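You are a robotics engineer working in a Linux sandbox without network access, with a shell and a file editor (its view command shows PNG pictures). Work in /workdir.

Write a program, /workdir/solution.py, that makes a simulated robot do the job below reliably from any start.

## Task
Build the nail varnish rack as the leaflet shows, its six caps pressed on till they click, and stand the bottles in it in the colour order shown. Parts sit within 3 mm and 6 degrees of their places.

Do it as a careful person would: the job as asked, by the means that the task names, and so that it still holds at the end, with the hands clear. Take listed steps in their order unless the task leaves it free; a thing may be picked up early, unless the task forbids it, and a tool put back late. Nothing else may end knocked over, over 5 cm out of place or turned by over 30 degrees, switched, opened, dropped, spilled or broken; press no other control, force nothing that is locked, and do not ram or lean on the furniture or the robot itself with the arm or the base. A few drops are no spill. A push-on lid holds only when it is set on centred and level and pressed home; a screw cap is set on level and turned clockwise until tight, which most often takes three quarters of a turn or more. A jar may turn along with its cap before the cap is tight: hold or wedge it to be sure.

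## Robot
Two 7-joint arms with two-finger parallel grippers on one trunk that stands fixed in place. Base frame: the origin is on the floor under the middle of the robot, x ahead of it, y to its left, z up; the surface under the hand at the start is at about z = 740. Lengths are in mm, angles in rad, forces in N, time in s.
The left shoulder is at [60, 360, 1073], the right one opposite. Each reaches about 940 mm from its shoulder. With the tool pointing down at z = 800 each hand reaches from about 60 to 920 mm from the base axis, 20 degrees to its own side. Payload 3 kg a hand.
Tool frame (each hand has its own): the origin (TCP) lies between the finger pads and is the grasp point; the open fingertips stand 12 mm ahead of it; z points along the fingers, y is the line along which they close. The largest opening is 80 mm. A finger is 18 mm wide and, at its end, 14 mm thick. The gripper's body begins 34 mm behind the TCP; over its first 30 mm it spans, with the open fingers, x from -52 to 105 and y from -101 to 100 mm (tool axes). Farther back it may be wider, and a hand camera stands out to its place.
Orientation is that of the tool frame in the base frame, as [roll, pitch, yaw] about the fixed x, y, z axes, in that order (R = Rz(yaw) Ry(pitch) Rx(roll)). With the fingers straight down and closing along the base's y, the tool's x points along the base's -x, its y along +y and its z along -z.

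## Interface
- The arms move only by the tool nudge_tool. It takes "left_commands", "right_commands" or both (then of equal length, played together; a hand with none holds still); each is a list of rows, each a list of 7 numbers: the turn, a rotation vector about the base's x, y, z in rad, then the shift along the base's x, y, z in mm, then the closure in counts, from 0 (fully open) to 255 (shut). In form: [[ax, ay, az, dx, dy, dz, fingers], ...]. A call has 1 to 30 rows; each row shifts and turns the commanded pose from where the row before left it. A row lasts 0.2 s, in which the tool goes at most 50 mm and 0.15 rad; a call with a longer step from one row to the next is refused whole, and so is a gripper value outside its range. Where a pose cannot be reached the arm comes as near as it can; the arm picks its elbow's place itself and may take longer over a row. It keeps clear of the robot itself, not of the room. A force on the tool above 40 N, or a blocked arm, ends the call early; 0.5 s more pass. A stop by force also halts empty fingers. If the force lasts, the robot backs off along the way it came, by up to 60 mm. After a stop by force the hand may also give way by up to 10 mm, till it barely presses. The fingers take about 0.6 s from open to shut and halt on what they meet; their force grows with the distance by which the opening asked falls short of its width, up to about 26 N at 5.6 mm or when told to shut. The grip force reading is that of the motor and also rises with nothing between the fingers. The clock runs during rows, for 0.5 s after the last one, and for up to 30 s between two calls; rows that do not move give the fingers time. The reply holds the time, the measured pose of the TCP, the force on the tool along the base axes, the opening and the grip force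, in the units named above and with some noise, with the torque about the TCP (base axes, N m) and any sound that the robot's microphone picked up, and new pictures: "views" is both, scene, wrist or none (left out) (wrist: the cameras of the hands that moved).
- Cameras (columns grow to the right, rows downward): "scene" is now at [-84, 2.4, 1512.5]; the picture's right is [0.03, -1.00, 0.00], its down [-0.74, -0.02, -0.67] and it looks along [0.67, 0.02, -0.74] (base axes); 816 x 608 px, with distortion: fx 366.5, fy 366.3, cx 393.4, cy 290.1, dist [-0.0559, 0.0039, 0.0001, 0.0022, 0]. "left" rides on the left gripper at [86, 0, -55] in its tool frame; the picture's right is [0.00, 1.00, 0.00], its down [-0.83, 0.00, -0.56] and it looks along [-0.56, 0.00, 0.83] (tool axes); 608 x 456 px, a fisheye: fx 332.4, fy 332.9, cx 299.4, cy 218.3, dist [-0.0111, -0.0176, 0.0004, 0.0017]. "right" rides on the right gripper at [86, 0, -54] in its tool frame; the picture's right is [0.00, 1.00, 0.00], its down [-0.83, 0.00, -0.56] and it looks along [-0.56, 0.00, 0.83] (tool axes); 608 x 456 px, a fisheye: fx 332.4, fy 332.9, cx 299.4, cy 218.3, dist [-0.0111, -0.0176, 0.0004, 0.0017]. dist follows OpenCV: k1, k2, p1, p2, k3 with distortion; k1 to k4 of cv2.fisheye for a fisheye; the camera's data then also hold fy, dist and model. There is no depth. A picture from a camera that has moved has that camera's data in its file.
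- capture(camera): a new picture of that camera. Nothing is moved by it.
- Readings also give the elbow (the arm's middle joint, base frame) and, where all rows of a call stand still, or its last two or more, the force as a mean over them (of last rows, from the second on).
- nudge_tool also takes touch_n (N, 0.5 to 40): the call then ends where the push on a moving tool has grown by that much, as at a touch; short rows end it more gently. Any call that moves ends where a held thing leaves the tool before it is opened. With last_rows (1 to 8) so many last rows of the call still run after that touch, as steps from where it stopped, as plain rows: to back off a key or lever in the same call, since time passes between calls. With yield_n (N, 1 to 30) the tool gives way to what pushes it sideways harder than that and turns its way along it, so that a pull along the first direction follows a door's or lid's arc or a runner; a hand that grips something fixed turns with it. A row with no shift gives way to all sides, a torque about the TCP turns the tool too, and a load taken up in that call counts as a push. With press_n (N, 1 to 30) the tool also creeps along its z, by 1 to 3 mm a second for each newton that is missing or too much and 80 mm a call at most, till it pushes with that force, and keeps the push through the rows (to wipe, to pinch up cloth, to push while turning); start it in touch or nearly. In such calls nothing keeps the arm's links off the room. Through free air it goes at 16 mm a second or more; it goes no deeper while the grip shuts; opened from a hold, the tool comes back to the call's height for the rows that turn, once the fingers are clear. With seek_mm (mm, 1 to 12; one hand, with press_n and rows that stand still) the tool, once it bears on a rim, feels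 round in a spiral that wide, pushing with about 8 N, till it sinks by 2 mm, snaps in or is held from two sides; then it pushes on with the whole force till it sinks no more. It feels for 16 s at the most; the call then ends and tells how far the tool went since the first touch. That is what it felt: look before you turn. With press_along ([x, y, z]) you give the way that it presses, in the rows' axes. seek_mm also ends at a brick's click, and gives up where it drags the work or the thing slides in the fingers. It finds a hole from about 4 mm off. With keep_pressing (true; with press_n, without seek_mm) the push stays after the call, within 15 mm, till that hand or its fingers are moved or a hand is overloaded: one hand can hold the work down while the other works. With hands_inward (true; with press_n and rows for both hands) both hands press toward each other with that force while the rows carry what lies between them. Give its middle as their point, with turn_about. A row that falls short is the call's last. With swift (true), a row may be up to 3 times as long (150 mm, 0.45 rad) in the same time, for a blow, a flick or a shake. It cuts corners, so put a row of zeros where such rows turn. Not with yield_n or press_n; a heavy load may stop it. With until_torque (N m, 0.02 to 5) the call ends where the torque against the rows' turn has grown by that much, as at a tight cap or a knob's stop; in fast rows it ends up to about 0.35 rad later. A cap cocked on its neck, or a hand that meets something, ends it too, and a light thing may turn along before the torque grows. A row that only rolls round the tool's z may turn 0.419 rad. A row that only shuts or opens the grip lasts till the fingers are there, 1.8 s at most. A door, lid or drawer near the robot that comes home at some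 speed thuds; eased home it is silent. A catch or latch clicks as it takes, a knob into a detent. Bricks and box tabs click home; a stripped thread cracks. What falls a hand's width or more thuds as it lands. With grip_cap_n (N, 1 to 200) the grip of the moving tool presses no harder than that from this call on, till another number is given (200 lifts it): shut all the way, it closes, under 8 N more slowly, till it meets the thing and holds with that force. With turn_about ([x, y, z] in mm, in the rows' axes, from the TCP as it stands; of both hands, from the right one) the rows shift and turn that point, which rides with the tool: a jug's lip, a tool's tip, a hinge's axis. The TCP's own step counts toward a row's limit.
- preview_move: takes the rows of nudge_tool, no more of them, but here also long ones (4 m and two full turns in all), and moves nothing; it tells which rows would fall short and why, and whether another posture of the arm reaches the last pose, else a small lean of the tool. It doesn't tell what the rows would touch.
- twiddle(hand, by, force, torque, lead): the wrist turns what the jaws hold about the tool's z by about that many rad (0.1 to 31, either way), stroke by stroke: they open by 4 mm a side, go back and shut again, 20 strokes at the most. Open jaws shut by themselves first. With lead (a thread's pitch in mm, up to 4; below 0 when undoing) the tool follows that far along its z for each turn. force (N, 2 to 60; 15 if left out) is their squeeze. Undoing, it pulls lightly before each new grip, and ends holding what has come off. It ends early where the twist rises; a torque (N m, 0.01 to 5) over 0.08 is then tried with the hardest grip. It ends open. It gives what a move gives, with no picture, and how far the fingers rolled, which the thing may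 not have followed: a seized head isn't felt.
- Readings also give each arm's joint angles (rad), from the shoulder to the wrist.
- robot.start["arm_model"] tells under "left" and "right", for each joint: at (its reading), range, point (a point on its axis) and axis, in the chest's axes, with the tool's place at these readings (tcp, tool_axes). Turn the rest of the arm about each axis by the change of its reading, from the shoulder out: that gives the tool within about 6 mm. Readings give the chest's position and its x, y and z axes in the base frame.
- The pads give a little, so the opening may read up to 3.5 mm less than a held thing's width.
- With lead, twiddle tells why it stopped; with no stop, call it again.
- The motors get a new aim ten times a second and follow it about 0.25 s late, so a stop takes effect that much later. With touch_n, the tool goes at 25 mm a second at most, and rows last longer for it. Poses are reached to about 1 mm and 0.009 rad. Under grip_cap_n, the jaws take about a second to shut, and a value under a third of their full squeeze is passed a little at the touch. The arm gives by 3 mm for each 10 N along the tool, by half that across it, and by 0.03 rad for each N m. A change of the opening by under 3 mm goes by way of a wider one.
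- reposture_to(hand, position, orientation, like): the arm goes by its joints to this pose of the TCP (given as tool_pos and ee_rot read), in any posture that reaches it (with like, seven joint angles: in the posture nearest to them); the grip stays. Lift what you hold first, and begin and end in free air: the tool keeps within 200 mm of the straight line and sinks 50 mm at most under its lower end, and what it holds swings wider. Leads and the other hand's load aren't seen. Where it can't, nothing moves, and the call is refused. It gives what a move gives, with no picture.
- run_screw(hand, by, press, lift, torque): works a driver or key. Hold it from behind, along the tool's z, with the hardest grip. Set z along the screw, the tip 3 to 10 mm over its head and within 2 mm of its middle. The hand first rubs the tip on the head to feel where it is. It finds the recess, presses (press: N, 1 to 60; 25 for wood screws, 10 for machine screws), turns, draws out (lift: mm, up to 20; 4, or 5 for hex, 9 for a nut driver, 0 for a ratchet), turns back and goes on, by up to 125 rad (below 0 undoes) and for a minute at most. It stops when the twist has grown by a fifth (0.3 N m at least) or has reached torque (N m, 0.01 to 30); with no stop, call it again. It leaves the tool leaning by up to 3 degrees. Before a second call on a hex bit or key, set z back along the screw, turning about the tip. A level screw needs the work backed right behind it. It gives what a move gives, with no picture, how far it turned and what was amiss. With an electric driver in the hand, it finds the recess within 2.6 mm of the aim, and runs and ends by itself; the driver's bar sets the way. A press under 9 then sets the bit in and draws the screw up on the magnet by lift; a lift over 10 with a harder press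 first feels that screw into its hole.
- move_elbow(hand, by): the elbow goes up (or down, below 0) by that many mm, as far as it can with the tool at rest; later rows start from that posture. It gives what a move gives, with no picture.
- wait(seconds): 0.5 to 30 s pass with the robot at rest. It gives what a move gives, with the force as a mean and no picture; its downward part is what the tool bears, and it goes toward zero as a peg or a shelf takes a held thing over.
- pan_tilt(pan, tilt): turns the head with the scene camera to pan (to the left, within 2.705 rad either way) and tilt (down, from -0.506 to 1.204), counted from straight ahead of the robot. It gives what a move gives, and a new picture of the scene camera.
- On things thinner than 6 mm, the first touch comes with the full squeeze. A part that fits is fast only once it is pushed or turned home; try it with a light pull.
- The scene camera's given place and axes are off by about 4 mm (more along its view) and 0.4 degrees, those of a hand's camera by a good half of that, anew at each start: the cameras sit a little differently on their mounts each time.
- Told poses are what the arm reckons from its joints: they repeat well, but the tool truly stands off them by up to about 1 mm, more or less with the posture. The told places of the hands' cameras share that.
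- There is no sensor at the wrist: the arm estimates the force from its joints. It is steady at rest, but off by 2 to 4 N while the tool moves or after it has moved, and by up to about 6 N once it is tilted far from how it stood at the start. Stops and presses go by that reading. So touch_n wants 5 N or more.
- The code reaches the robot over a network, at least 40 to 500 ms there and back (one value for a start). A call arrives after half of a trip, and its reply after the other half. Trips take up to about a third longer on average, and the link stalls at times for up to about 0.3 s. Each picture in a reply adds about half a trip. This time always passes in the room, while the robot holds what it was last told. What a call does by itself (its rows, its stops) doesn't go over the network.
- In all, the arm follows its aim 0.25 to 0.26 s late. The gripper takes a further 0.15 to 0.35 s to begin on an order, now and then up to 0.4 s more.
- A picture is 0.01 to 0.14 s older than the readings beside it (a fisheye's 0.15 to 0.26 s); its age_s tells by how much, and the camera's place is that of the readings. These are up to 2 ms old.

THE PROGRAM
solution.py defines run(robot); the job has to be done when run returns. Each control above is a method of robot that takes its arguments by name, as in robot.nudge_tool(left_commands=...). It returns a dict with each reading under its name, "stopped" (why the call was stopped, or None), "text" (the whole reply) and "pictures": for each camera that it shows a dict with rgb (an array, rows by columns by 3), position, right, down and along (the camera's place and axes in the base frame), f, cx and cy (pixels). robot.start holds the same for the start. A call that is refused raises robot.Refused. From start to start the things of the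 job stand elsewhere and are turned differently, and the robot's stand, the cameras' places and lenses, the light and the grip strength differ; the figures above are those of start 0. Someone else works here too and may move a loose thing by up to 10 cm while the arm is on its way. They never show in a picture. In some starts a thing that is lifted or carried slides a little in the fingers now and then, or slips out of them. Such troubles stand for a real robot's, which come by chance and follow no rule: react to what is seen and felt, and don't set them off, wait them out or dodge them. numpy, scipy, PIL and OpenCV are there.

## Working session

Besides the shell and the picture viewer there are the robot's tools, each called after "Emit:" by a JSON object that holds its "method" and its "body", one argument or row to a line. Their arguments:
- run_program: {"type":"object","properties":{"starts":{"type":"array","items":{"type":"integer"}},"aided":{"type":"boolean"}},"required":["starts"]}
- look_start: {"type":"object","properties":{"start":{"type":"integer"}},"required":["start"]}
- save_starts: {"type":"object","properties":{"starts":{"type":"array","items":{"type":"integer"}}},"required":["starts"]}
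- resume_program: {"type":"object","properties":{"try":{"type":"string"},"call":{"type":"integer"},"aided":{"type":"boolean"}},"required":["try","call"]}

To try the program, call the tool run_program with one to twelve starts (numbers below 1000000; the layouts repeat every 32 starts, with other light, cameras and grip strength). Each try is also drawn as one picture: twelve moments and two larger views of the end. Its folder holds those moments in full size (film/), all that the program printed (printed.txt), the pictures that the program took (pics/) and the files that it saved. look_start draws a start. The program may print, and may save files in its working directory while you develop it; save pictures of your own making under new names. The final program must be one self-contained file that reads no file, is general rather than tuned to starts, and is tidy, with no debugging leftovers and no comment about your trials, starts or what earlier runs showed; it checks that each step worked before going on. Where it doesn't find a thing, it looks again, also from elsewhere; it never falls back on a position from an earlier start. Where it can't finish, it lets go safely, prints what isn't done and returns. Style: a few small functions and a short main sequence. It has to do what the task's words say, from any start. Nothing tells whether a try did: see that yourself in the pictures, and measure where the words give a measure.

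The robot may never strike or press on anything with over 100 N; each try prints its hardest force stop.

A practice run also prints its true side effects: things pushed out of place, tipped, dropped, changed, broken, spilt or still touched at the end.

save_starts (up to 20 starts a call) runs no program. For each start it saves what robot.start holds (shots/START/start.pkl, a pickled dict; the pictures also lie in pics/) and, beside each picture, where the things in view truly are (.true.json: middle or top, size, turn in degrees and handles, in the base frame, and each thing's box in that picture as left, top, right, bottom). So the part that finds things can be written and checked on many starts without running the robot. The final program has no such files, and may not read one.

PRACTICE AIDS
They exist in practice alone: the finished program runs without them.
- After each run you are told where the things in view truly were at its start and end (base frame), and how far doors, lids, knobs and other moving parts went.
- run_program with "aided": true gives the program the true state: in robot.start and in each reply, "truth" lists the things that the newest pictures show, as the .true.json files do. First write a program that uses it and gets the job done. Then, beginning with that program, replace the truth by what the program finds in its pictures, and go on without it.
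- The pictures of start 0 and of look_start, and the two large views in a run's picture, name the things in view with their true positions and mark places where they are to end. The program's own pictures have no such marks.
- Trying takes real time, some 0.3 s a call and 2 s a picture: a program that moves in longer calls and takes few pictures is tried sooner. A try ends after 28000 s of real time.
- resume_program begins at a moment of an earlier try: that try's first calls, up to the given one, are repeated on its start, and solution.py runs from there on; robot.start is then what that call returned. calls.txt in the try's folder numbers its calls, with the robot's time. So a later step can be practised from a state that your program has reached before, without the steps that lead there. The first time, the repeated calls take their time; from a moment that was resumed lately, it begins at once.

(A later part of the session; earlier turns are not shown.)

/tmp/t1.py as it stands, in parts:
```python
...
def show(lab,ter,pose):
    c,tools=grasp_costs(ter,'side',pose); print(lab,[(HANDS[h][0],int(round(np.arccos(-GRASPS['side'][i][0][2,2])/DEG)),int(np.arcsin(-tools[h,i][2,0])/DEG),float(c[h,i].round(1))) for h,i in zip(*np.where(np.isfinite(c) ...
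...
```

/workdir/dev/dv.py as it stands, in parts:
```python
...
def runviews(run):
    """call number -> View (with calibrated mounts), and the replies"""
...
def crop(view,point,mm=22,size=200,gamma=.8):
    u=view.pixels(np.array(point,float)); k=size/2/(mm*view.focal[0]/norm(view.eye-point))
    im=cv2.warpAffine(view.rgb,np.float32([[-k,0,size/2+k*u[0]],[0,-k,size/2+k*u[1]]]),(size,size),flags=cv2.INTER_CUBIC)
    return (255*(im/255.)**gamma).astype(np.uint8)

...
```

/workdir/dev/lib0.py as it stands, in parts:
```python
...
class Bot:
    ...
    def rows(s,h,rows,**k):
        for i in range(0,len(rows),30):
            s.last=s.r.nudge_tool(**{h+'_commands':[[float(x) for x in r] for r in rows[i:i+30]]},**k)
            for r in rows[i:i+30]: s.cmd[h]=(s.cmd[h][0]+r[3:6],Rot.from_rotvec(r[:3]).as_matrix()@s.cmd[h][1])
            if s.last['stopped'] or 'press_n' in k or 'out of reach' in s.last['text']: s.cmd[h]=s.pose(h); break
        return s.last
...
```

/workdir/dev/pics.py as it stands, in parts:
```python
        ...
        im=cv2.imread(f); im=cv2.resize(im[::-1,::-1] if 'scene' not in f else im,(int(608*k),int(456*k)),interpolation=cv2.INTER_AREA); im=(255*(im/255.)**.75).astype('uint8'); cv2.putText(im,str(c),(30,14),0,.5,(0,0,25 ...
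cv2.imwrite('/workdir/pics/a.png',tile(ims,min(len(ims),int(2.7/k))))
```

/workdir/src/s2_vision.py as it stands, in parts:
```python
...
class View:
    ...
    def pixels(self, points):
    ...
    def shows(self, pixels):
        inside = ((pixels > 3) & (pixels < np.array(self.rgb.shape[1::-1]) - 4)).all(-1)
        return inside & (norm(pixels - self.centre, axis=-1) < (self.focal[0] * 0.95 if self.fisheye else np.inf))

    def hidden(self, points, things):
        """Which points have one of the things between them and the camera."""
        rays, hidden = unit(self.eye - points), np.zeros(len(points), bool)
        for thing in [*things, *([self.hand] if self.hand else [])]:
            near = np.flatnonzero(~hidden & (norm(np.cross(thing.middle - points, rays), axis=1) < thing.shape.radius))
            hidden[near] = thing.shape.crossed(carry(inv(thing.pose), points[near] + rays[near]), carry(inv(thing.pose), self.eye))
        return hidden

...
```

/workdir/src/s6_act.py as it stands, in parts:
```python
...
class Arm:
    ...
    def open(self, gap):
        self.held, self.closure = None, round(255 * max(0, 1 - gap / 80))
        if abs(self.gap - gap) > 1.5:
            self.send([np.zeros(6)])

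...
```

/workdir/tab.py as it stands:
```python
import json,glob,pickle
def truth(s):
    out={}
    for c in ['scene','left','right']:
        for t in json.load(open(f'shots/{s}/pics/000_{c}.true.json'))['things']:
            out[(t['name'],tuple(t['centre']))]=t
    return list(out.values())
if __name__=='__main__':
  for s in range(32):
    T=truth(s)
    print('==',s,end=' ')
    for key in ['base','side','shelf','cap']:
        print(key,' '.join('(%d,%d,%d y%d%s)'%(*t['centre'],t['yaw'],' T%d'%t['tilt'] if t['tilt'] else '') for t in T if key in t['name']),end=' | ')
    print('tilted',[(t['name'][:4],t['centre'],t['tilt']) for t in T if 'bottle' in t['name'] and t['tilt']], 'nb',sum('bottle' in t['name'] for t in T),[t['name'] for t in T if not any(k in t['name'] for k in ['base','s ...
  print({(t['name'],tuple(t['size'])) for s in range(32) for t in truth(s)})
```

Emit:
{"method": "run_program", "body": {
  "starts": [224,225,226,227,228,229,230,231,232,233,234,235],
  "aided": true
}}

```text
start 224: the program ran to its end; ended at 1364 s after 723 calls; force stops 0; side effects: none; picture: runs/021_start224/film.png
truly, at the start (base frame, mm): rack base middle [688.0, 75.0, 757.0], turned -90.0 degrees; stepped rack side middle [688.0, -78.0, 798.0], turned -90.0 degrees; stepped rack side middle [688.0, -124.0, 798.0], turned -90.0 degrees; rack shelf middle [516.0, 330.0, 752.0], turned 58.0 degrees; red varnish bottle middle [814.0, -123.0, 784.0], turned -36.0 degrees; orange varnish bottle middle [804.0, -66.0, 784.0], turned -87.0 degrees; yellow varnish bottle middle [741.0, -300.0, 784.0], turned 66.0 degrees; rack shelf middle [540.0, 101.0, 752.0], turned -86.0 degrees; green varnish bottle middle [432.0, -101.0, 778.0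], turned 106.0 degrees; teal varnish bottle middle [452.0, -67.0, 755.0], turned -112.0 degrees; blue varnish bottle middle [442.0, -198.0, 778.0], turned -69.0 degrees; rack shelf middle [720.0, 335.0, 752.0], turned -90.0 degrees; purple varnish bottle middle [694.0, -222.0, 784.0], turned -42.0 degrees; pink varnish bottle middle [525.0, -311.0, 784.0], turned -40.0 degrees; white varnish bottle middle [543.0, -156.0, 784.0], turned 87.0 degrees; gold end cap middle [715.0, 574.0, 747.0], turned 163.0 degrees
truly, at the end (base frame, mm): rack base middle [688.0, 76.0, 757.0], turned -90.0 degrees; stepped rack side middle [688.0, 168.0, 808.0], turned -90.0 degrees; stepped rack side middle [688.0, -10.0, 808.0], turned -90.0 degrees; rack shelf middle [719.0, 380.0, 752.0], turned -180.0 degrees; red varnish bottle middle [814.0, -122.0, 784.0], turned -36.0 degrees; orange varnish bottle middle [804.0, -65.0, 784.0], turned -87.0 degrees; yellow varnish bottle middle [741.0, -299.0, 784.0], turned 66.0 degrees; rack shelf middle [641.0, 78.0, 789.0], turned -90.0 degrees; green varnish bottle middle [432.0, -101.0, 778.0], turned 106.0 degrees; teal varnish bottle middle [452.0, -67.0, 755.0], turned -112.0 degrees; blue varnish bottle middle [442.0, -198.0, 778.0], turned -69.0 degrees; rack shelf middle [685.0, 94.0, 805.0], turned -89.0 degrees; purple varnish bottle middle [694.0, -221.0, 784.0], turned -42.0 degrees; pink varnish bottle middle [525.0, -311.0, 784.0], turned -40.0 degrees; white varnish bottle middle [543.0, -156.0, 784.0], turned 87.0 degrees; gold end cap middle [715.0, 574.0, 747.0], turned 163.0 degrees
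call 167 Trouble: TEST drop shelf.
call 266 Trouble: the shelf can't be set down as it is held.
call 388 Trouble: the shelf can't be set down as it is held.
call 492 Trouble: the shelf has shifted in the fingers.
call 600 Trouble: the rack isn't where it was.
call 712 Trouble: the rack isn't where it was.
call 723 Not fitted: shelf, shelf, gold cap, gold cap, gold cap, gold cap, gold cap, gold cap, red bottle, orange bottle, yellow bottle, green bottle, teal bottle, blue bottle, purple bottle, pink bottle, white bottle
real 4439 cpu 842

start 225: the program ran to its end; ended at 2632 s after 1574 calls; force stops 0; side effects: none; picture: runs/021_start225/film.png
truly, at the start (base frame, mm): rack base middle [648.0, -85.0, 757.0], turned 167.0 degrees; stepped rack side middle [688.0, -228.0, 798.0], turned -90.0 degrees; stepped rack side middle [688.0, -274.0, 798.0], turned -90.0 degrees; rack shelf middle [512.0, 267.0, 752.0], turned -96.0 degrees; red varnish bottle middle [922.0, -163.0, 778.0], turned -10.0 degrees; orange varnish bottle middle [378.0, -244.0, 778.0], turned -96.0 degrees; yellow varnish bottle middle [886.0, -231.0, 778.0], turned -136.0 degrees; rack shelf middle [638.0, 185.0, 752.0], turned -90.0 degrees; green varnish bottle middle [525.0, -244.0, 784.0], turned -26.0 degrees; teal varnish bottle middle [901.0, -398.0, 778.0], turned -109.0 degrees; blue varnish bottle middle [649.0, -527.0, 778.0], turned 26.0 degrees; rack shelf middle [425.0, -33.0, 746.0], turned 79.0 degrees; purple varnish bottle middle [807.0, -247.0, 784.0], turned -28.0 degrees; pink varnish bottle middle [596.0, -338.0, 784.0], turned -60.0 degrees; white varnish bottle middle [848.0, -336.0, 778.0], turned -100.0 degrees; gold end cap middle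 [685.0, 392.0, 747.0], turned -174.0 degrees
truly, at the end (base frame, mm): rack base middle [648.0, -84.0, 757.0], turned 166.0 degrees; stepped rack side middle [563.0, -63.0, 808.0], turned -14.0 degrees; stepped rack side middle [734.0, -105.0, 808.0], turned -14.0 degrees; rack shelf middle [649.0, -84.0, 816.0], turned -14.0 degrees; red varnish bottle middle [592.0, -117.0, 824.0], turned 43.0 degrees; orange varnish bottle middle [637.0, -128.0, 824.0], turned -80.0 degrees; yellow varnish bottle middle [685.0, -140.0, 824.0], turned 76.0 degrees; rack shelf middle [638.0, -128.0, 788.0], turned -14.0 degrees; green varnish bottle middle [601.0, -73.0, 852.0], turned -10.0 degrees; teal varnish bottle middle [649.0, -85.0, 852.0], turned 117.0 degrees; blue varnish bottle middle [695.0, -95.0, 852.0], turned 72.0 degrees; rack shelf middle [660.0, -39.0, 844.0], turned 166.0 degrees; purple varnish bottle middle [612.0, -27.0, 880.0], turned -12.0 degrees; pink varnish bottle middle [659.0, -39.0, 880.0], turned -30.0 degrees; white varnish bottle middle [706.0, -51.0, 880.0], turned 157.0 degrees; gold end cap middle [552.0, -107.0, 802.0], turned 67.0 degrees
call 65 Trouble: TEST drop side.
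call 212 Trouble: the side won't go in.
call 315 Trouble: no side is in sight.
call 493 Trouble: the shelf doesn't sit right.
call 618 Trouble: the shelf doesn't sit right.
call 703 Trouble: TEST drop shelf.
call 828 Trouble: the shelf isn't where it was.
call 1081 Trouble: TEST drop gold cap.
call 1294 Trouble: TEST drop red bottle.
call 1574 The rack is built and filled.
real 6233 cpu 1313

start 226: the program ran to its end; ended at 2448 s after 1113 calls; force stops 0; side effects: none; picture: runs/021_start226/film.png
truly, at the start (base frame, mm): rack base middle [688.0, -75.0, 757.0], turned -90.0 degrees; stepped rack side middle [688.0, -228.0, 798.0], turned -90.0 degrees; stepped rack side middle [688.0, -274.0, 798.0], turned -90.0 degrees; rack shelf middle [507.0, -141.0, 751.0], turned 89.0 degrees; red varnish bottle middle [463.0, -478.0, 778.0], turned -17.0 degrees; orange varnish bottle middle [735.0, -346.0, 784.0], turned 101.0 degrees; yellow varnish bottle middle [416.0, -230.0, 778.0], turned 62.0 degrees; rack shelf middle [536.0, 273.0, 752.0], turned 52.0 degrees; green varnish bottle middle [434.0, -289.0, 778.0], turned -27.0 degrees; teal varnish bottle middle [784.0, -550.0, 778.0], turned -127.0 degrees; blue varnish bottle middle [568.0, -66.0, 784.0], turned -115.0 degrees; rack shelf middle [720.0, 185.0, 752.0], turned -90.0 degrees; purple varnish bottle middle [881.0, -154.0, 778.0], turned -122.0 degrees; pink varnish bottle middle [544.0, -325.0, 784.0], turned 90.0 degrees; white varnish bottle middle [575.0, -429.0, 784.0], turned -105.0 degrees; gold end cap middle [785.0, 191.0, 753.0], turned 177.0 degrees
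truly, at the end (base frame, mm): rack base middle [689.0, -75.0, 757.0], turned -90.0 degrees; stepped rack side middle [689.0, -163.0, 808.0], turned -90.0 degrees; stepped rack side middle [690.0, 13.0, 808.0], turned -90.0 degrees; rack shelf middle [644.0, -74.0, 788.0], turned 90.0 degrees; red varnish bottle middle [463.0, -478.0, 778.0], turned -17.0 degrees; orange varnish bottle middle [735.0, -346.0, 784.0], turned 101.0 degrees; yellow varnish bottle middle [416.0, -230.0, 778.0], turned 62.0 degrees; rack shelf middle [606.0, 100.0, 783.0], turned -55.0 degrees; green varnish bottle middle [434.0, -289.0, 778.0], turned -27.0 degrees; teal varnish bottle middle [784.0, -550.0, 778.0], turned -127.0 degrees; blue varnish bottle middle [568.0, -66.0, 784.0], turned -115.0 degrees; rack shelf middle [690.0, -75.0, 817.0], turned 90.0 degrees; purple varnish bottle middle [881.0, -154.0, 778.0], turned -122.0 degrees; pink varnish bottle middle [544.0, -325.0, 784.0], turned 90.0 degrees; white varnish bottle middle [575.0, -429.0, 784.0], turned -105.0 degrees; gold end cap middle [785.0, 191.0, 753.0], turned 177.0 degrees
call 114 Trouble: the shelf slipped out of the fingers.
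call 178 Trouble: TEST drop shelf.
call 403 Trouble: the shelf won't go in.
call 564 Trouble: the rack isn't where it was.
call 764 Trouble: no shelf is in sight.
call 836 Trouble: no shelf is in sight.
call 905 Trouble: no shelf is in sight.
call 974 Trouble: no shelf is in sight.
call 1043 Trouble: no shelf is in sight.
call 1111 Trouble: no shelf is in sight.
call 1113 Not fitted: shelf, gold cap, gold cap, gold cap, gold cap, gold cap, gold cap, red bottle, orange bottle, yellow bottle, green bottle, teal bottle, blue bottle, purple bottle, pink bottle, white bottle
real 5797 cpu 1402

start 227: the program ran to its end; ended at 1865 s after 855 calls; force stops 2, the hardest at 40 N; side effects: none; picture: runs/021_start227/film.png
truly, at the start (base frame, mm): rack base middle [521.0, -27.0, 757.0], turned 119.0 degrees; stepped rack side middle [688.0, -178.0, 798.0], turned -90.0 degrees; stepped rack side middle [688.0, -224.0, 798.0], turned -90.0 degrees; rack shelf middle [544.0, 260.0, 752.0], turned -71.0 degrees; red varnish bottle middle [504.0, -426.0, 778.0], turned -27.0 degrees; orange varnish bottle middle [666.0, -310.0, 784.0], turned 78.0 degrees; yellow varnish bottle middle [769.0, -263.0, 784.0], turned -79.0 degrees; rack shelf middle [655.0, 273.0, 752.0], turned -94.0 degrees; green varnish bottle middle [713.0, -439.0, 778.0], turned 31.0 degrees; teal varnish bottle middle [623.0, -402.0, 784.0], turned -26.0 degrees; blue varnish bottle middle [445.0, -214.0, 755.0], turned 88.0 degrees; rack shelf middle [720.0, 235.0, 752.0], turned -90.0 degrees; purple varnish bottle middle [720.0, -335.0, 784.0], turned -44.0 degrees; pink varnish bottle middle [841.0, -214.0, 778.0], turned 121.0 degrees; white varnish bottle middle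 [809.0, -510.0, 778.0], turned 84.0 degrees; gold end cap middle [803.0, 421.0, 747.0], turned -4.0 degrees
truly, at the end (base frame, mm): rack base middle [593.0, 11.0, 757.0], turned 119.0 degrees; stepped rack side middle [743.0, 365.0, 798.0], turned 2.0 degrees; stepped rack side middle [649.0, -52.0, 775.0], turned -61.0 degrees; rack shelf middle [581.0, -155.0, 757.0], turned -10.0 degrees; red varnish bottle middle [504.0, -426.0, 778.0], turned -27.0 degrees; orange varnish bottle middle [666.0, -310.0, 784.0], turned 78.0 degrees; yellow varnish bottle middle [769.0, -263.0, 784.0], turned -79.0 degrees; rack shelf middle [385.0, 269.0, 746.0], turned 0.0 degrees; green varnish bottle middle [713.0, -439.0, 778.0], turned 31.0 degrees; teal varnish bottle middle [623.0, -402.0, 784.0], turned -26.0 degrees; blue varnish bottle middle [445.0, -214.0, 755.0], turned 88.0 degrees; rack shelf middle [658.0, 320.0, 767.0], turned 0.0 degrees; purple varnish bottle middle [720.0, -335.0, 784.0], turned -44.0 degrees; pink varnish bottle middle [841.0, -214.0, 778.0], turned 121.0 degrees; white varnish bottle middle [809.0, -510.0, 778.0], turned 84.0 degrees; gold end cap middle [785.0, 111.0, 753.0], turned -141.0 degrees
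call 85 Trouble: the base is stuck.
call 123 Trouble: the base is stuck.
call 258 Trouble: TEST drop shelf.
call 359 Trouble: the shelf can't be set down as it is held.
call 435 Trouble: no side is in sight.
call 512 Trouble: the side isn't where it was.
call 581 Trouble: no side is in sight.
call 656 Trouble: the side isn't where it was.
call 733 Trouble: the side isn't where it was.
call 851 Trouble: TEST drop side.
call 855 Not fitted: side, shelf, shelf, shelf, gold cap, gold cap, gold cap, gold cap, gold cap, gold cap, red bottle, orange bottle, yellow bottle, green bottle, teal bottle, blue bottle, purple bottle, pink bottle, white bottle
real 5687 cpu 1578

start 228: the program ran to its end; ended at 1814 s after 929 calls; force stops 0; side effects: none; picture: runs/021_start228/film.png
truly, at the start (base frame, mm): rack base middle [688.0, 125.0, 757.0], turned -90.0 degrees; stepped rack side middle [688.0, -28.0, 798.0], turned -90.0 degrees; stepped rack side middle [688.0, -74.0, 798.0], turned -90.0 degrees; rack shelf middle [484.0, 208.0, 751.0], turned 2.0 degrees; red varnish bottle middle [792.0, -269.0, 784.0], turned -44.0 degrees; orange varnish bottle middle [455.0, -99.0, 755.0], turned 86.0 degrees; yellow varnish bottle middle [675.0, -139.0, 784.0], turned 28.0 degrees; rack shelf middle [638.0, 385.0, 752.0], turned -90.0 degrees; green varnish bottle middle [869.0, 116.0, 778.0], turned -79.0 degrees; teal varnish bottle middle [797.0, -43.0, 784.0], turned -157.0 degrees; blue varnish bottle middle [862.0, -135.0, 778.0], turned 25.0 degrees; rack shelf middle [720.0, 385.0, 752.0], turned -90.0 degrees; purple varnish bottle middle [553.0, -325.0, 755.0], turned 3.0 degrees; pink varnish bottle middle [578.0, 44.0, 784.0],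 turned -3.0 degrees; white varnish bottle middle [582.0, -333.0, 778.0], turned 47.0 degrees; gold end cap middle [805.0, 562.0, 747.0], turned -109.0 degrees
truly, at the end (base frame, mm): rack base middle [689.0, 125.0, 757.0], turned -90.0 degrees; stepped rack side middle [690.0, 213.0, 808.0], turned -90.0 degrees; stepped rack side middle [689.0, 36.0, 808.0], turned -90.0 degrees; rack shelf middle [644.0, 124.0, 788.0], turned -90.0 degrees; red varnish bottle middle [644.0, 173.0, 824.0], turned 15.0 degrees; orange varnish bottle middle [644.0, 123.0, 824.0], turned -136.0 degrees; yellow varnish bottle middle [643.0, 77.0, 824.0], turned 58.0 degrees; rack shelf middle [736.0, 124.0, 844.0], turned -90.0 degrees; green varnish bottle middle [690.0, 173.0, 852.0], turned 71.0 degrees; teal varnish bottle middle [690.0, 126.0, 852.0], turned -98.0 degrees; blue varnish bottle middle [690.0, 77.0, 852.0], turned 145.0 degrees; rack shelf middle [690.0, 125.0, 816.0], turned -90.0 degrees; purple varnish bottle middle [737.0, 173.0, 880.0], turned 66.0 degrees; pink varnish bottle middle [736.0, 125.0, 880.0], turned -78.0 degrees; white varnish bottle middle [735.0, 76.0, 880.0], turned 91.0 degrees; gold end cap middle [689.0, 36.0, 830.0], turned -109.0 degrees
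call 163 Trouble: TEST drop shelf.
call 247 Trouble: TEST drop gold cap.
call 551 Trouble: TEST drop orange bottle.
call 777 Trouble: the fingers met something on the way to the purple bottle.
call 929 The rack is built and filled.
real 3257 cpu 394

start 229: the program ran to its end; ended at 3049 s after 1451 calls; force stops 0; side effects: none; picture: runs/021_start229/film.png
truly, at the start (base frame, mm): rack base middle [688.0, 75.0, 757.0], turned -90.0 degrees; stepped rack side middle [688.0, -78.0, 798.0], turned -90.0 degrees; stepped rack side middle [688.0, -124.0, 798.0], turned -90.0 degrees; rack shelf middle [517.0, 54.0, 752.0], turned 57.0 degrees; red varnish bottle middle [749.0, -400.0, 778.0], turned 92.0 degrees; orange varnish bottle middle [634.0, -401.0, 778.0], turned -130.0 degrees; yellow varnish bottle middle [824.0, -339.0, 778.0], turned -67.0 degrees; rack shelf middle [638.0, 335.0, 752.0], turned -90.0 degrees; green varnish bottle middle [427.0, -92.0, 778.0], turned 42.0 degrees; teal varnish bottle middle [807.0, -172.0, 784.0], turned -2.0 degrees; blue varnish bottle middle [738.0, -225.0, 784.0], turned 81.0 degrees; rack shelf middle [723.0, 322.0, 752.0], turned -104.0 degrees; purple varnish bottle middle [575.0, -98.0, 784.0], turned -156.0 degrees; pink varnish bottle middle [774.0, -279.0, 784.0], turned 50.0 degrees; white varnish bottle middle [505.0, -384.0, 755.0], turned 167.0 degrees; gold end cap middle [676.0, 533.0, 747.0], turned -20.0 degrees
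truly, at the end (base frame, mm): rack base middle [718.0, 45.0, 757.0], turned -88.0 degrees; stepped rack side middle [722.0, -43.0, 808.0], turned -88.0 degrees; stepped rack side middle [716.0, 133.0, 808.0], turned -88.0 degrees; rack shelf middle [765.0, 47.0, 844.0], turned 92.0 degrees; red varnish bottle middle [671.0, 91.0, 824.0], turned 124.0 degrees; orange varnish bottle middle [673.0, 43.0, 824.0], turned -83.0 degrees; yellow varnish bottle middle [675.0, -4.0, 824.0], turned -20.0 degrees; rack shelf middle [719.0, 45.0, 816.0], turned -88.0 degrees; green varnish bottle middle [717.0, 93.0, 852.0], turned 45.0 degrees; teal varnish bottle middle [718.0, 44.0, 852.0], turned 74.0 degrees; blue varnish bottle middle [720.0, -4.0, 852.0], turned 113.0 degrees; rack shelf middle [673.0, 43.0, 788.0], turned 92.0 degrees; purple varnish bottle middle [764.0, 94.0, 880.0], turned -140.0 degrees; pink varnish bottle middle [765.0, 46.0, 880.0], turned 97.0 degrees; white varnish bottle middle [767.0, -1.0, 880.0], turned 38.0 degrees; gold end cap middle [670.0, 132.0, 802.0], turned -33.0 degrees
call 115 Trouble: the rack isn't where it was.
call 121 Trouble: TEST drop side.
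call 206 Trouble: the side slipped out of the fingers.
call 463 Trouble: TEST drop shelf.
call 582 Trouble: TEST drop gold cap.
call 624 Trouble: the gold cap slipped out of the fingers.
call 792 Trouble: the gold cap can't be set down as it is held.
call 865 Trouble: the gold cap slipped out of the fingers.
call 1116 Trouble: TEST drop teal bottle.
call 1181 Trouble: the teal bottle slipped out of the fingers.
call 1451 The rack is built and filled.
real 5173 cpu 868

start 230: the program ran to its end; ended at 1677 s after 905 calls; force stops 0; side effects: none; picture: runs/021_start230/film.png
truly, at the start (base frame, mm): rack base middle [662.0, 28.0, 757.0], turned 125.0 degrees; stepped rack side middle [688.0, -128.0, 798.0], turned -90.0 degrees; stepped rack side middle [688.0, -174.0, 798.0], turned -90.0 degrees; rack shelf middle [556.0, 285.0, 752.0], turned -90.0 degrees; red varnish bottle middle [476.0, -41.0, 778.0], turned -95.0 degrees; orange varnish bottle middle [856.0, -153.0, 778.0], turned -97.0 degrees; yellow varnish bottle middle [755.0, -223.0, 784.0], turned -158.0 degrees; rack shelf middle [393.0, 143.0, 746.0], turned -62.0 degrees; green varnish bottle middle [845.0, 36.0, 778.0], turned -51.0 degrees; teal varnish bottle middle [709.0, -311.0, 784.0], turned -58.0 degrees; blue varnish bottle middle [795.0, -280.0, 784.0], turned 100.0 degrees; rack shelf middle [720.0, 285.0, 752.0], turned -90.0 degrees; purple varnish bottle middle [792.0, -435.0, 755.0], turned 4.0 degrees; pink varnish bottle middle [694.0, -483.0, 778.0], turned -59.0 degrees; white varnish bottle middle [443.0, -193.0, 778.0], turned -7.0 degrees; gold end cap middle [826.0, 270.0, 750.0], turned 171.0 degrees
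truly, at the end (base frame, mm): rack base middle [663.0, 28.0, 757.0], turned 124.0 degrees; stepped rack side middle [712.0, -45.0, 808.0], turned -56.0 degrees; stepped rack side middle [613.0, 101.0, 808.0], turned -55.0 degrees; rack shelf middle [700.0, 54.0, 844.0], turned -56.0 degrees; red varnish bottle middle [597.0, 42.0, 824.0], turned -105.0 degrees; orange varnish bottle middle [625.0, 3.0, 824.0], turned 73.0 degrees; yellow varnish bottle middle [651.0, -37.0, 824.0], turned 176.0 degrees; rack shelf middle [663.0, 28.0, 816.0], turned -56.0 degrees; green varnish bottle middle [636.0, 68.0, 852.0], turned 134.0 degrees; teal varnish bottle middle [663.0, 28.0, 852.0], turned -69.0 degrees; blue varnish bottle middle [690.0, -12.0, 852.0], turned 89.0 degrees; rack shelf middle [624.0, 2.0, 788.0], turned -56.0 degrees; purple varnish bottle middle [674.0, 95.0, 880.0], turned 98.0 degrees; pink varnish bottle middle [701.0, 55.0, 880.0], turned 97.0 degrees; white varnish bottle middle [727.0, 14.0, 880.0], turned -49.0 degrees; gold end cap middle [750.0, -19.0, 858.0], turned 149.0 degrees
call 96 Trouble: TEST drop side.
call 183 Trouble: the fingers met something on the way to the shelf.
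call 227 Trouble: TEST drop shelf.
call 357 Trouble: the shelf isn't where it was.
call 426 Trouble: TEST drop gold cap.
call 801 Trouble: TEST drop pink bottle.
call 905 The rack is built and filled.
real 3135 cpu 418

start 231: the program ran to its end; ended at 1942 s after 895 calls; force stops 0; side effects: none; picture: runs/021_start231/film.png
truly, at the start (base frame, mm): rack base middle [612.0, 54.0, 757.0], turned 93.0 degrees; stepped rack side middle [688.0, -78.0, 798.0], turned -90.0 degrees; stepped rack side middle [688.0, -124.0, 798.0], turned -90.0 degrees; rack shelf middle [556.0, 335.0, 752.0], turned -90.0 degrees; red varnish bottle middle [485.0, -113.0, 778.0], turned -12.0 degrees; orange varnish bottle middle [682.0, -379.0, 755.0], turned 3.0 degrees; yellow varnish bottle middle [444.0, -212.0, 778.0], turned 169.0 degrees; rack shelf middle [405.0, 265.0, 746.0], turned 40.0 degrees; green varnish bottle middle [744.0, 64.0, 784.0], turned -6.0 degrees; teal varnish bottle middle [587.0, -233.0, 784.0], turned -154.0 degrees; blue varnish bottle middle [604.0, -382.0, 778.0], turned 130.0 degrees; rack shelf middle [702.0, 372.0, 752.0], turned 134.0 degrees; purple varnish bottle middle [873.0, -313.0, 778.0], turned 0.0 degrees; pink varnish bottle middle [726.0, -177.0, 784.0], turned 139.0 degrees; white varnish bottle middle [812.0, -51.0, 784.0], turned 129.0 degrees; gold end cap middle [762.0, 184.0, 753.0], turned 59.0 degrees
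truly, at the end (base frame, mm): rack base middle [612.0, 54.0, 757.0], turned 93.0 degrees; stepped rack side middle [608.0, 142.0, 808.0], turned -87.0 degrees; stepped rack side middle [616.0, -34.0, 808.0], turned -87.0 degrees; rack shelf middle [567.0, 52.0, 788.0], turned -87.0 degrees; red varnish bottle middle [485.0, -113.0, 778.0], turned -12.0 degrees; orange varnish bottle middle [682.0, -379.0, 755.0], turned 3.0 degrees; yellow varnish bottle middle [444.0, -212.0, 778.0], turned 169.0 degrees; rack shelf middle [613.0, 53.0, 816.0], turned -87.0 degrees; green varnish bottle middle [744.0, 64.0, 784.0], turned -6.0 degrees; teal varnish bottle middle [587.0, -233.0, 784.0], turned -154.0 degrees; blue varnish bottle middle [604.0, -382.0, 778.0], turned 130.0 degrees; rack shelf middle [418.0, 162.0, 754.0], turned 70.0 degrees; purple varnish bottle middle [873.0, -313.0, 778.0], turned 0.0 degrees; pink varnish bottle middle [726.0, -177.0, 784.0], turned 139.0 degrees; white varnish bottle middle [812.0, -51.0, 784.0], turned 129.0 degrees; gold end cap middle [762.0, 184.0, 753.0], turned 59.0 degrees
call 99 Trouble: TEST drop side.
call 267 Trouble: TEST drop shelf.
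call 347 Trouble: the fingers met something on the way to the shelf.
call 450 Trouble: the fingers met something on the way to the shelf.
call 545 Trouble: no shelf is in sight.
call 618 Trouble: no shelf is in sight.
call 687 Trouble: no shelf is in sight.
call 756 Trouble: no shelf is in sight.
call 824 Trouble: no shelf is in sight.
call 893 Trouble: no shelf is in sight.
call 895 Not fitted: shelf, gold cap, gold cap, gold cap, gold cap, gold cap, gold cap, red bottle, orange bottle, yellow bottle, green bottle, teal bottle, blue bottle, purple bottle, pink bottle, white bottle
real 5019 cpu 1064

start 232: the program ran to its end; ended at 1477 s after 811 calls; force stops 0; side effects: none; picture: runs/021_start232/film.png
truly, at the start (base frame, mm): rack base middle [472.0, -102.0, 756.0], turned -98.0 degrees; stepped rack side middle [688.0, -228.0, 798.0], turned -90.0 degrees; stepped rack side middle [688.0, -274.0, 798.0], turned -90.0 degrees; rack shelf middle [717.0, 377.0, 746.0], turned -172.0 degrees; red varnish bottle middle [735.0, -346.0, 784.0], turned -156.0 degrees; orange varnish bottle middle [778.0, -419.0, 784.0], turned -81.0 degrees; yellow varnish bottle middle [457.0, -300.0, 755.0], turned -92.0 degrees; rack shelf middle [699.0, -34.0, 752.0], turned -117.0 degrees; green varnish bottle middle [821.0, -485.0, 778.0], turned 33.0 degrees; teal varnish bottle middle [915.0, -249.0, 778.0], turned 133.0 degrees; blue varnish bottle middle [666.0, -539.0, 778.0], turned -93.0 degrees; rack shelf middle [731.0, 193.0, 752.0], turned -96.0 degrees; purple varnish bottle middle [888.0, -315.0, 755.0], turned 81.0 degrees; pink varnish bottle middle [844.0, -223.0, 778.0], turned 177.0 degrees; white varnish bottle middle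 [749.0, -538.0, 778.0], turned -95.0 degrees; gold end cap middle [609.0, 95.0, 753.0], turned -126.0 degrees
truly, at the end (base frame, mm): rack base middle [401.0, -90.0, 751.0], turned -99.0 degrees; stepped rack side middle [389.0, -178.0, 802.0], turned -99.0 degrees; stepped rack side middle [415.0, -4.0, 802.0], turned -99.0 degrees; rack shelf middle [357.0, -84.0, 782.0], turned 82.0 degrees; red varnish bottle middle [363.0, -36.0, 818.0], turned -105.0 degrees; orange varnish bottle middle [356.0, -84.0, 818.0], turned -44.0 degrees; yellow varnish bottle middle [349.0, -131.0, 818.0], turned 42.0 degrees; rack shelf middle [448.0, -97.0, 838.0], turned -98.0 degrees; green varnish bottle middle [409.0, -43.0, 846.0], turned 85.0 degrees; teal varnish bottle middle [402.0, -91.0, 846.0], turned -100.0 degrees; blue varnish bottle middle [395.0, -137.0, 846.0], turned -42.0 degrees; rack shelf middle [402.0, -91.0, 810.0], turned -98.0 degrees; purple varnish bottle middle [455.0, -50.0, 874.0], turned 17.0 degrees; pink varnish bottle middle [448.0, -97.0, 874.0], turned 49.0 degrees; white varnish bottle middle [441.0, -145.0, 874.0], turned -44.0 degrees; gold end cap middle [343.0, -171.0, 796.0], turned 75.0 degrees
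call 127 Trouble: TEST drop shelf.
call 195 Trouble: the shelf slipped out of the fingers.
call 492 Trouble: TEST drop yellow bottle.
call 811 The rack is built and filled.
real 2720 cpu 336

start 233: the program ran to its end; ended at 1758 s after 924 calls; force stops 0; side effects: none; picture: runs/021_start233/film.png
truly, at the start (base frame, mm): rack base middle [688.0, 125.0, 757.0], turned -90.0 degrees; stepped rack side middle [688.0, -28.0, 798.0], turned -90.0 degrees; stepped rack side middle [688.0, -74.0, 798.0], turned -90.0 degrees; rack shelf middle [415.0, 398.0, 746.0], turned -87.0 degrees; red varnish bottle middle [413.0, 108.0, 778.0], turned 19.0 degrees; orange varnish bottle middle [797.0, -117.0, 784.0], turned 160.0 degrees; yellow varnish bottle middle [472.0, 66.0, 778.0], turned -52.0 degrees; rack shelf middle [634.0, 479.0, 752.0], turned -84.0 degrees; green varnish bottle middle [418.0, -89.0, 778.0], turned -121.0 degrees; teal varnish bottle middle [571.0, -327.0, 778.0], turned 51.0 degrees; blue varnish bottle middle [828.0, -313.0, 778.0], turned -87.0 degrees; rack shelf middle [720.0, 385.0, 752.0], turned -90.0 degrees; purple varnish bottle middle [898.0, -216.0, 778.0], turned 136.0 degrees; pink varnish bottle middle [535.0, 59.0, 784.0], turned -18.0 degrees; white varnish bottle middle [833.0, 53.0, 778.0], turned 161.0 degrees; gold end cap middle [775.0, 591.0, 747.0], turned -173.0 degrees
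truly, at the end (base frame, mm): rack base middle [689.0, 125.0, 757.0], turned -90.0 degrees; stepped rack side middle [689.0, 213.0, 808.0], turned -90.0 degrees; stepped rack side middle [689.0, 37.0, 808.0], turned -90.0 degrees; rack shelf middle [735.0, 125.0, 844.0], turned 90.0 degrees; red varnish bottle middle [643.0, 173.0, 824.0], turned 34.0 degrees; orange varnish bottle middle [643.0, 125.0, 824.0], turned -5.0 degrees; yellow varnish bottle middle [643.0, 77.0, 824.0], turned -48.0 degrees; rack shelf middle [644.0, 125.0, 788.0], turned 90.0 degrees; green varnish bottle middle [689.0, 174.0, 852.0], turned -90.0 degrees; teal varnish bottle middle [689.0, 125.0, 852.0], turned 108.0 degrees; blue varnish bottle middle [688.0, 77.0, 852.0], turned -42.0 degrees; rack shelf middle [690.0, 125.0, 816.0], turned -90.0 degrees; purple varnish bottle middle [735.0, 173.0, 880.0], turned 166.0 degrees; pink varnish bottle middle [735.0, 125.0, 880.0], turned -48.0 degrees; white varnish bottle middle [735.0, 76.0, 880.0], turned -48.0 degrees; gold end cap middle [643.0, 37.0, 802.0], turned 169.0 degrees
call 69 Trouble: the gold cap can't be set down as it is held.
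call 122 Trouble: TEST drop gold cap.
call 210 Trouble: the gold cap slipped out of the fingers.
call 696 Trouble: TEST drop yellow bottle.
call 924 The rack is built and filled.
real 3296 cpu 424

start 234: the program ran to its end; ended at 1006 s after 528 calls; force stops 0; side effects: none; picture: runs/021_start234/film.png
truly, at the start (base frame, mm): rack base middle [688.0, 25.0, 757.0], turned -90.0 degrees; stepped rack side middle [688.0, -128.0, 798.0], turned -90.0 degrees; stepped rack side middle [688.0, -174.0, 798.0], turned -90.0 degrees; rack shelf middle [521.0, 108.0, 752.0], turned -113.0 degrees; red varnish bottle middle [897.0, -44.0, 778.0], turned 52.0 degrees; orange varnish bottle middle [793.0, -307.0, 784.0], turned 60.0 degrees; yellow varnish bottle middle [456.0, -110.0, 778.0], turned -177.0 degrees; rack shelf middle [607.0, 374.0, 752.0], turned -110.0 degrees; green varnish bottle middle [800.0, -364.0, 784.0], turned 127.0 degrees; teal varnish bottle middle [710.0, -445.0, 778.0], turned 154.0 degrees; blue varnish bottle middle [883.0, -107.0, 778.0], turned 21.0 degrees; rack shelf middle [720.0, 285.0, 752.0], turned -90.0 degrees; purple varnish bottle middle [671.0, -217.0, 784.0], turned 12.0 degrees; pink varnish bottle middle [563.0, -148.0, 784.0], turned 87.0 degrees; white varnish bottle middle [397.0, -179.0, 778.0], turned 9.0 degrees; gold end cap middle [729.0, 421.0, 748.0], turned -8.0 degrees
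truly, at the end (base frame, mm): rack base middle [689.0, 25.0, 757.0], turned -90.0 degrees; stepped rack side middle [690.0, 113.0, 808.0], turned -90.0 degrees; stepped rack side middle [689.0, -63.0, 808.0], turned -90.0 degrees; rack shelf middle [599.0, 79.0, 764.0], turned -88.0 degrees; red varnish bottle middle [897.0, -44.0, 778.0], turned 52.0 degrees; orange varnish bottle middle [793.0, -307.0, 784.0], turned 60.0 degrees; yellow varnish bottle middle [456.0, -110.0, 778.0], turned -177.0 degrees; rack shelf middle [643.0, 25.0, 788.0], turned 90.0 degrees; green varnish bottle middle [800.0, -364.0, 784.0], turned 127.0 degrees; teal varnish bottle middle [710.0, -445.0, 778.0], turned 154.0 degrees; blue varnish bottle middle [883.0, -107.0, 778.0], turned 21.0 degrees; rack shelf middle [690.0, 25.0, 816.0], turned -90.0 degrees; purple varnish bottle middle [671.0, -217.0, 784.0], turned 12.0 degrees; pink varnish bottle middle [563.0, -148.0, 784.0], turned 87.0 degrees; white varnish bottle middle [397.0, -179.0, 778.0], turned 9.0 degrees; gold end cap middle [729.0, 421.0, 748.0], turned -8.0 degrees
call 45 Trouble: the gold cap can't be set down as it is held.
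call 217 Trouble: TEST drop shelf.
call 290 Trouble: no shelf is in sight.
call 360 Trouble: the rack's base isn't in sight.
call 430 Trouble: the rack's base isn't in sight.
call 500 Trouble: no shelf is in sight.
call 526 Trouble: the rack's base isn't in sight.
call 528 Not fitted: shelf, gold cap, gold cap, gold cap, gold cap, gold cap, gold cap, red bottle, orange bottle, yellow bottle, green bottle, teal bottle, blue bottle, purple bottle, pink bottle, white bottle
real 4466 cpu 987

start 235: the program ran to its end; ended at 1768 s after 994 calls; force stops 0; side effects: none; picture: runs/021_start235/film.png
truly, at the start (base frame, mm): rack base middle [688.0, -75.0, 757.0], turned -90.0 degrees; stepped rack side middle [688.0, -228.0, 798.0], turned -90.0 degrees; stepped rack side middle [688.0, -274.0, 798.0], turned -90.0 degrees; rack shelf middle [547.0, -37.0, 752.0], turned 82.0 degrees; red varnish bottle middle [833.0, -541.0, 778.0], turned -132.0 degrees; orange varnish bottle middle [673.0, -395.0, 784.0], turned 48.0 degrees; yellow varnish bottle middle [527.0, -453.0, 784.0], turned -105.0 degrees; rack shelf middle [631.0, 221.0, 752.0], turned -91.0 degrees; green varnish bottle middle [777.0, -436.0, 784.0], turned 25.0 degrees; teal varnish bottle middle [536.0, -189.0, 784.0], turned -75.0 degrees; blue varnish bottle middle [577.0, -444.0, 784.0], turned 90.0 degrees; rack shelf middle [720.0, 185.0, 752.0], turned -90.0 degrees; purple varnish bottle middle [648.0, -542.0, 778.0], turned -130.0 degrees; pink varnish bottle middle [564.0, -324.0, 784.0], turned -28.0 degrees; white varnish bottle middle [515.0, -573.0, 778.0], turned 110.0 degrees; gold end cap middle [662.0, 87.0, 753.0], turned 129.0 degrees
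truly, at the end (base frame, mm): rack base middle [689.0, -75.0, 757.0], turned -90.0 degrees; stepped rack side middle [689.0, -163.0, 808.0], turned -90.0 degrees; stepped rack side middle [689.0, 13.0, 808.0], turned -90.0 degrees; rack shelf middle [735.0, -74.0, 844.0], turned 90.0 degrees; red varnish bottle middle [644.0, -27.0, 824.0], turned 127.0 degrees; orange varnish bottle middle [643.0, -74.0, 824.0], turned 93.0 degrees; yellow varnish bottle middle [643.0, -122.0, 824.0], turned -45.0 degrees; rack shelf middle [688.0, -74.0, 816.0], turned -90.0 degrees; green varnish bottle middle [689.0, -27.0, 852.0], turned 55.0 degrees; teal varnish bottle middle [689.0, -74.0, 852.0], turned -44.0 degrees; blue varnish bottle middle [689.0, -122.0, 852.0], turned 150.0 degrees; rack shelf middle [642.0, -74.0, 788.0], turned -90.0 degrees; purple varnish bottle middle [735.0, -27.0, 880.0], turned -85.0 degrees; pink varnish bottle middle [735.0, -75.0, 880.0], turned 17.0 degrees; white varnish bottle middle [671.0, -237.0, 767.0], turned -176.0 degrees; gold end cap middle [735.0, -163.0, 858.0], turned -156.0 degrees
call 194 Trouble: TEST drop gold cap.
call 663 Trouble: the white bottle slipped out of the fingers.
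call 707 Trouble: TEST drop white bottle.
call 784 Trouble: no white bottle is in sight.
call 853 Trouble: no white bottle is in sight.
call 922 Trouble: no white bottle is in sight.
call 992 Trouble: no white bottle is in sight.
call 994 Not fitted: white bottle
real 4285 cpu 749
```

```bash
cd /workdir; cat dev/dv.py; ls runs/021_start224/film runs/021_start224/pics | head -30 | tr '\n' ' '; grep -h "DROP" runs/021_*/log.txt | cut -c1-100
```

```text
import os; os.environ["OPENBLAS_NUM_THREADS"]="1"
import glob,pickle,sys,time,json
sys.path.insert(0,'/workdir'); sys.path.insert(0,'/workdir/dev')
for f in sorted(glob.glob('/workdir/src/s*.py')): exec(compile(open(f).read(),f,'exec'))
exec(compile(open('/workdir/dev/wrap.py').read(),'/workdir/dev/wrap.py','exec')); print=_print
from cam0 import tile,save,grid as gridlines,Cam
from tab import truth
np.set_printoptions(precision=2,suppress=True,linewidth=170)
def toolpose(reply,h):
    T=shift(*reply[h+'_tool_pos']); T[:3,:3]=Rotation.from_euler('xyz',reply[h+'_ee_rot']).as_matrix(); return T
def vec(T): return np.r_[T[:3,3],Rotation.from_matrix(T[:3,:3]).as_rotvec()/DEG]
def overlay(view,things,others=(),k=2,crop=None,gamma=.7):
    im=cv2.resize((255*(view.rgb/255.)**gamma).astype(np.uint8),None,fx=k,fy=k,interpolation=cv2.INTER_CUBIC)
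    P,_=view.outline(things,others)
    for u in view.pixels(P): cv2.circle(im,tuple(((u+.5)*k).astype(int).tolist()),0 if k<3 else 1,(0,255,0),-1)
    if crop:
        m=(view.pixels(things[0].middle)*k).astype(int); c=int(crop*k); im=np.pad(im,((c,c),(c,c),(0,0))); m=np.clip(m,0,[608*k,456*k]).astype(int); im=im[m[1]:m[1]+2*c,m[0]:m[0]+2*c]
    return im[::-1,::-1] if view.fisheye else im
def oldviews(run):
    V={h:[] for h in HANDS}
    for s in pickle.load(open(f'runs/{run}/shots.pkl','rb')):
        if s['model']!='fisheye': continue
        h=s['hand']; T=toolpose(s['reply'],h); V[h].append(View(s,T@MOUNT,Thing('hand',pose=T,shape=hand_shape(80))))
    for h in HANDS:
        M=camera_mount(V[h])
        for v in V[h]: v.pose=v.hand.pose@M
    return V['left']+V['right']
def compare(t,T):
    c=[q for q in T if t.kind in q['name'] and (t.kind!='bottle' or t.colour in q['name'])]
    if not c: return ''
    q=min(c,key=lambda q:norm(q['centre']-t.middle)); d=t.middle-q['centre']
    if t.kind=='cap' and norm(d)>12: return 'at %s'%t.middle.round()
    tilt=np.arccos(np.clip(t.pose[2,2],-1,1))/DEG
    dy='' if t.colour else ' yaw%+.1f'%((heading(t.pose)/DEG-q['yaw']-90+90)%180-90 if t.kind!='side' else (heading(t.pose)/DEG-q['yaw']-90+180)%360-180)
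    return '%s%s tilt%+.0f'%(d.round(1),dy,tilt-q['tilt'])+(' !!!!' if norm(d)>4 or abs(tilt-q['tilt'])>6 else '')
_RUNS={}
def runviews(run):
    """call number -> View (with calibrated mounts), and the replies"""
    if run in _RUNS: return _RUNS[run]
    start,rec=pickle.load(open(f'/workdir/runs/{run}/rec.pkl','rb'))
    files=sorted(glob.glob(f'/workdir/runs/{run}/pics/*.png'),key=lambda f:int(os.path.basename(f).split('_')[0]))[3:]
    V={}; last=start
    for i,(a,b,r) in enumerate(rec): last={**last,**r}; rec[i]=(a,b,last)
    for (n,(name,k,r)),f in zip([(i+1,c) for i,c in enumerate(rec) if c[0]=='capture'],files):
        h=k['camera']; p={**r['pictures'][h],'rgb':cv2.imread(f)[...,::-1].copy()}
        if h=='scene': V[n]=View(p); V[n].name=h; continue
        T=toolpose(r,h); V[n]=View(p,T@MOUNT,Thing('hand',pose=T,shape=hand_shape(round(r[h+'_finger_gap'])))); V[n].name=h
    c=f'/workdir/runs/{run}/mounts.pkl'
    if not os.path.exists(c): pickle.dump({h:camera_mount([v for v in V.values() if v.name==h][:4]) for h in HANDS},open(c,'wb'))
    M=pickle.load(open(c,'rb'))
    for v in V.values():
        if v.hand: v.pose=v.hand.pose@M[v.name]
    _RUNS[run]=V,[start]+[r for _,_,r in rec]; return _RUNS[run]
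def crop(view,point,mm=22,size=200,gamma=.8):
    u=view.pixels(np.array(point,float)); k=size/2/(mm*view.focal[0]/norm(view.eye-point))
    im=cv2.warpAffine(view.rgb,np.float32([[-k,0,size/2+k*u[0]],[0,-k,size/2+k*u[1]]]),(size,size),flags=cv2.INTER_CUBIC)
    return (255*(im/255.)**gamma).astype(np.uint8)

def loadtable(run,call):
    S=pickle.load(open(f'/workdir/runs/{run}/states.pkl','rb')); th,room,sh=S[max(n for n in S if n<=call)]
    return maketable(th,room,sh)
def maketable(th,room,sh=()):
    t=Table(); th=[Thing(k,c,p,seat=s) for k,c,p,s in th]; t.mat,t.leaflet,t.base=th[:3]; t.rack=[x for x in th if x.seat is not None]; t.loose=[x for x in th[2:] if x.seat is None]; t.room=room; t.shunned=list(sh); return t
runs/021_start224/film: 00_0s.png 01_31s.png 02_93s.png 03_136s.png 04_195s.png 05_272s.png 06_470s.png 07_686s.png 08_891s.png 09_1050s.png 10_1226s.png 11_1364s.png  runs/021_start224/pics: 000_left.json 000_left.png 000_right.json 000_right.png 000_scene.json 000_scene.png 006_scene.json 006_scene.png 008_left.json 008_left.png 012_left.json 012_left.png 015_left.json 015_left.png 021_left.json 166 DROP shelf [689.4 94.9 899.7] tilt -0 yaw -90
64 DROP side [735.1 -129.2 876.6] tilt -3 yaw 48
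702 DROP shelf [485.1 -104.5 877.3] tilt 1 yaw 23
1080 DROP gold cap [571.5 139.1 838.9] tilt -1 yaw -15
1293 DROP red bottle [737.9 -137.7 927.8] tilt -1 yaw 80
177 DROP shelf [635.6 44.8 879.3] tilt 0 yaw -42
257 DROP shelf [548.3 74.9 898.8] tilt 0 yaw -65
850 DROP side [645.4 -16.2 970.8] tilt -12 yaw -140
162 DROP shelf [658.3 329.1 900.1] tilt -0 yaw -90
246 DROP gold cap [618.5 197.4 845.5] tilt -1 yaw -7
550 DROP orange bottle [576.0 -0.0 925.6] tilt 6 yaw -2
120 DROP side [457.2 143.6 883.0] tilt -10 yaw -71
462 DROP shelf [584.3 53.4 900.0] tilt -1 yaw -114
581 DROP gold cap [476.3 41.4 874.8] tilt -1 yaw -29
1115 DROP teal bottle [768.5 -71.0 947.1] tilt -0 yaw 30
95 DROP side [732.5 -70.3 877.4] tilt -2 yaw 18
226 DROP shelf [598.1 105.4 876.7] tilt 0 yaw -68
425 DROP gold cap [666.1 405.2 871.4] tilt -0 yaw 19
800 DROP pink bottle [694.9 -334.5 972.9] tilt 0 yaw -14
98 DROP side [654.9 107.5 875.1] tilt -16 yaw -177
266 DROP shelf [606.5 153.5 897.6] tilt 1 yaw -74
126 DROP shelf [540.1 -59.3 893.5] tilt -0 yaw 71
491 DROP yellow bottle [559.5 -154.9 845.7] tilt -6 yaw 77
121 DROP gold cap [730.0 174.2 828.6] tilt 8 yaw -57
695 DROP yellow bottle [587.2 72.3 906.3] tilt -0 yaw -40
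216 DROP shelf [631.3 63.3 906.1] tilt -0 yaw -101
193 DROP gold cap [580.2 102.4 846.9] tilt -0 yaw -7
706 DROP white bottle [671.0 -249.9 955.4] tilt 15 yaw 92
```

```bash
cd /workdir && cat > dev/show.py <<'E'
# show.py RUN:CALL:x,y[,z] ...  -> the 3 nearest views (of the survey ending at CALL) of a point
exec(open('/workdir/dev/dv.py').read())
N=int(os.environ.get('N',3)); MM=float(os.environ.get('MM',150)); S=int(os.environ.get('S',300)); rows=[]
for a in sys.argv[1:]:
    r,c,p=a.split(':'); r=r if 'start' in r else '021_start'+r; c=int(c); p=np.array([*map(float,p.split(',')),780][:3])
    V,_=runviews(r); vs=[v for n,v in V.items() if c-int(os.environ.get('B',32))<n<=c and v.hand and v.shows(v.pixels(p))]
    vs.sort(key=lambda v:norm(v.eye-p)+1000*v.hidden(p[None],[])[0])
    ims=[crop(v,p,MM,S) for v in vs[:N]]; ims+=[np.zeros((S,S,3),np.uint8)]*(N-len(ims)); cv2.putText(ims[0],a,(3,14),0,.45,(255,0,0),1); rows.append(np.hstack(ims))
C=int(os.environ.get('C',1)); rows+=[rows[0]*0]*(-len(rows)%C)
cv2.imwrite('/workdir/pics/a.png',np.vstack([np.hstack(rows[i:i+C]) for i in range(0,len(rows),C)])[...,::-1])
E
for s in 224 226 227 231 234 235; do echo $s $(grep "update [0-9]" runs/021_start$s/log.txt | cut -d' ' -f1); done
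```

```text
224 31 197 240 301 345 424 468 526 569 634 676
226 29 143 207 249 438 481 599 642 793 836 862 905 931 974 1000 1043 1069 1111
227 29 115 151 194 287 330 393 435 461 505 539 581 607 651 683 726 761 804
231 28 129 171 296 339 375 418 479 522 574 618 644 687 713 756 782 824 850 893
234 27 79 247 290 316 360 386 430 456 500 526
235 28 223 693 741 784 810 853 879 922 948 992
```

```bash
cd /workdir && N=2 C=2 S=340 python3 dev/show.py 224:197:688,90 226:207:630,40 227:287:570,50 231:296:606,140 234:247:620,70 235:741:671,-237,767
```

```text
(no output)
```

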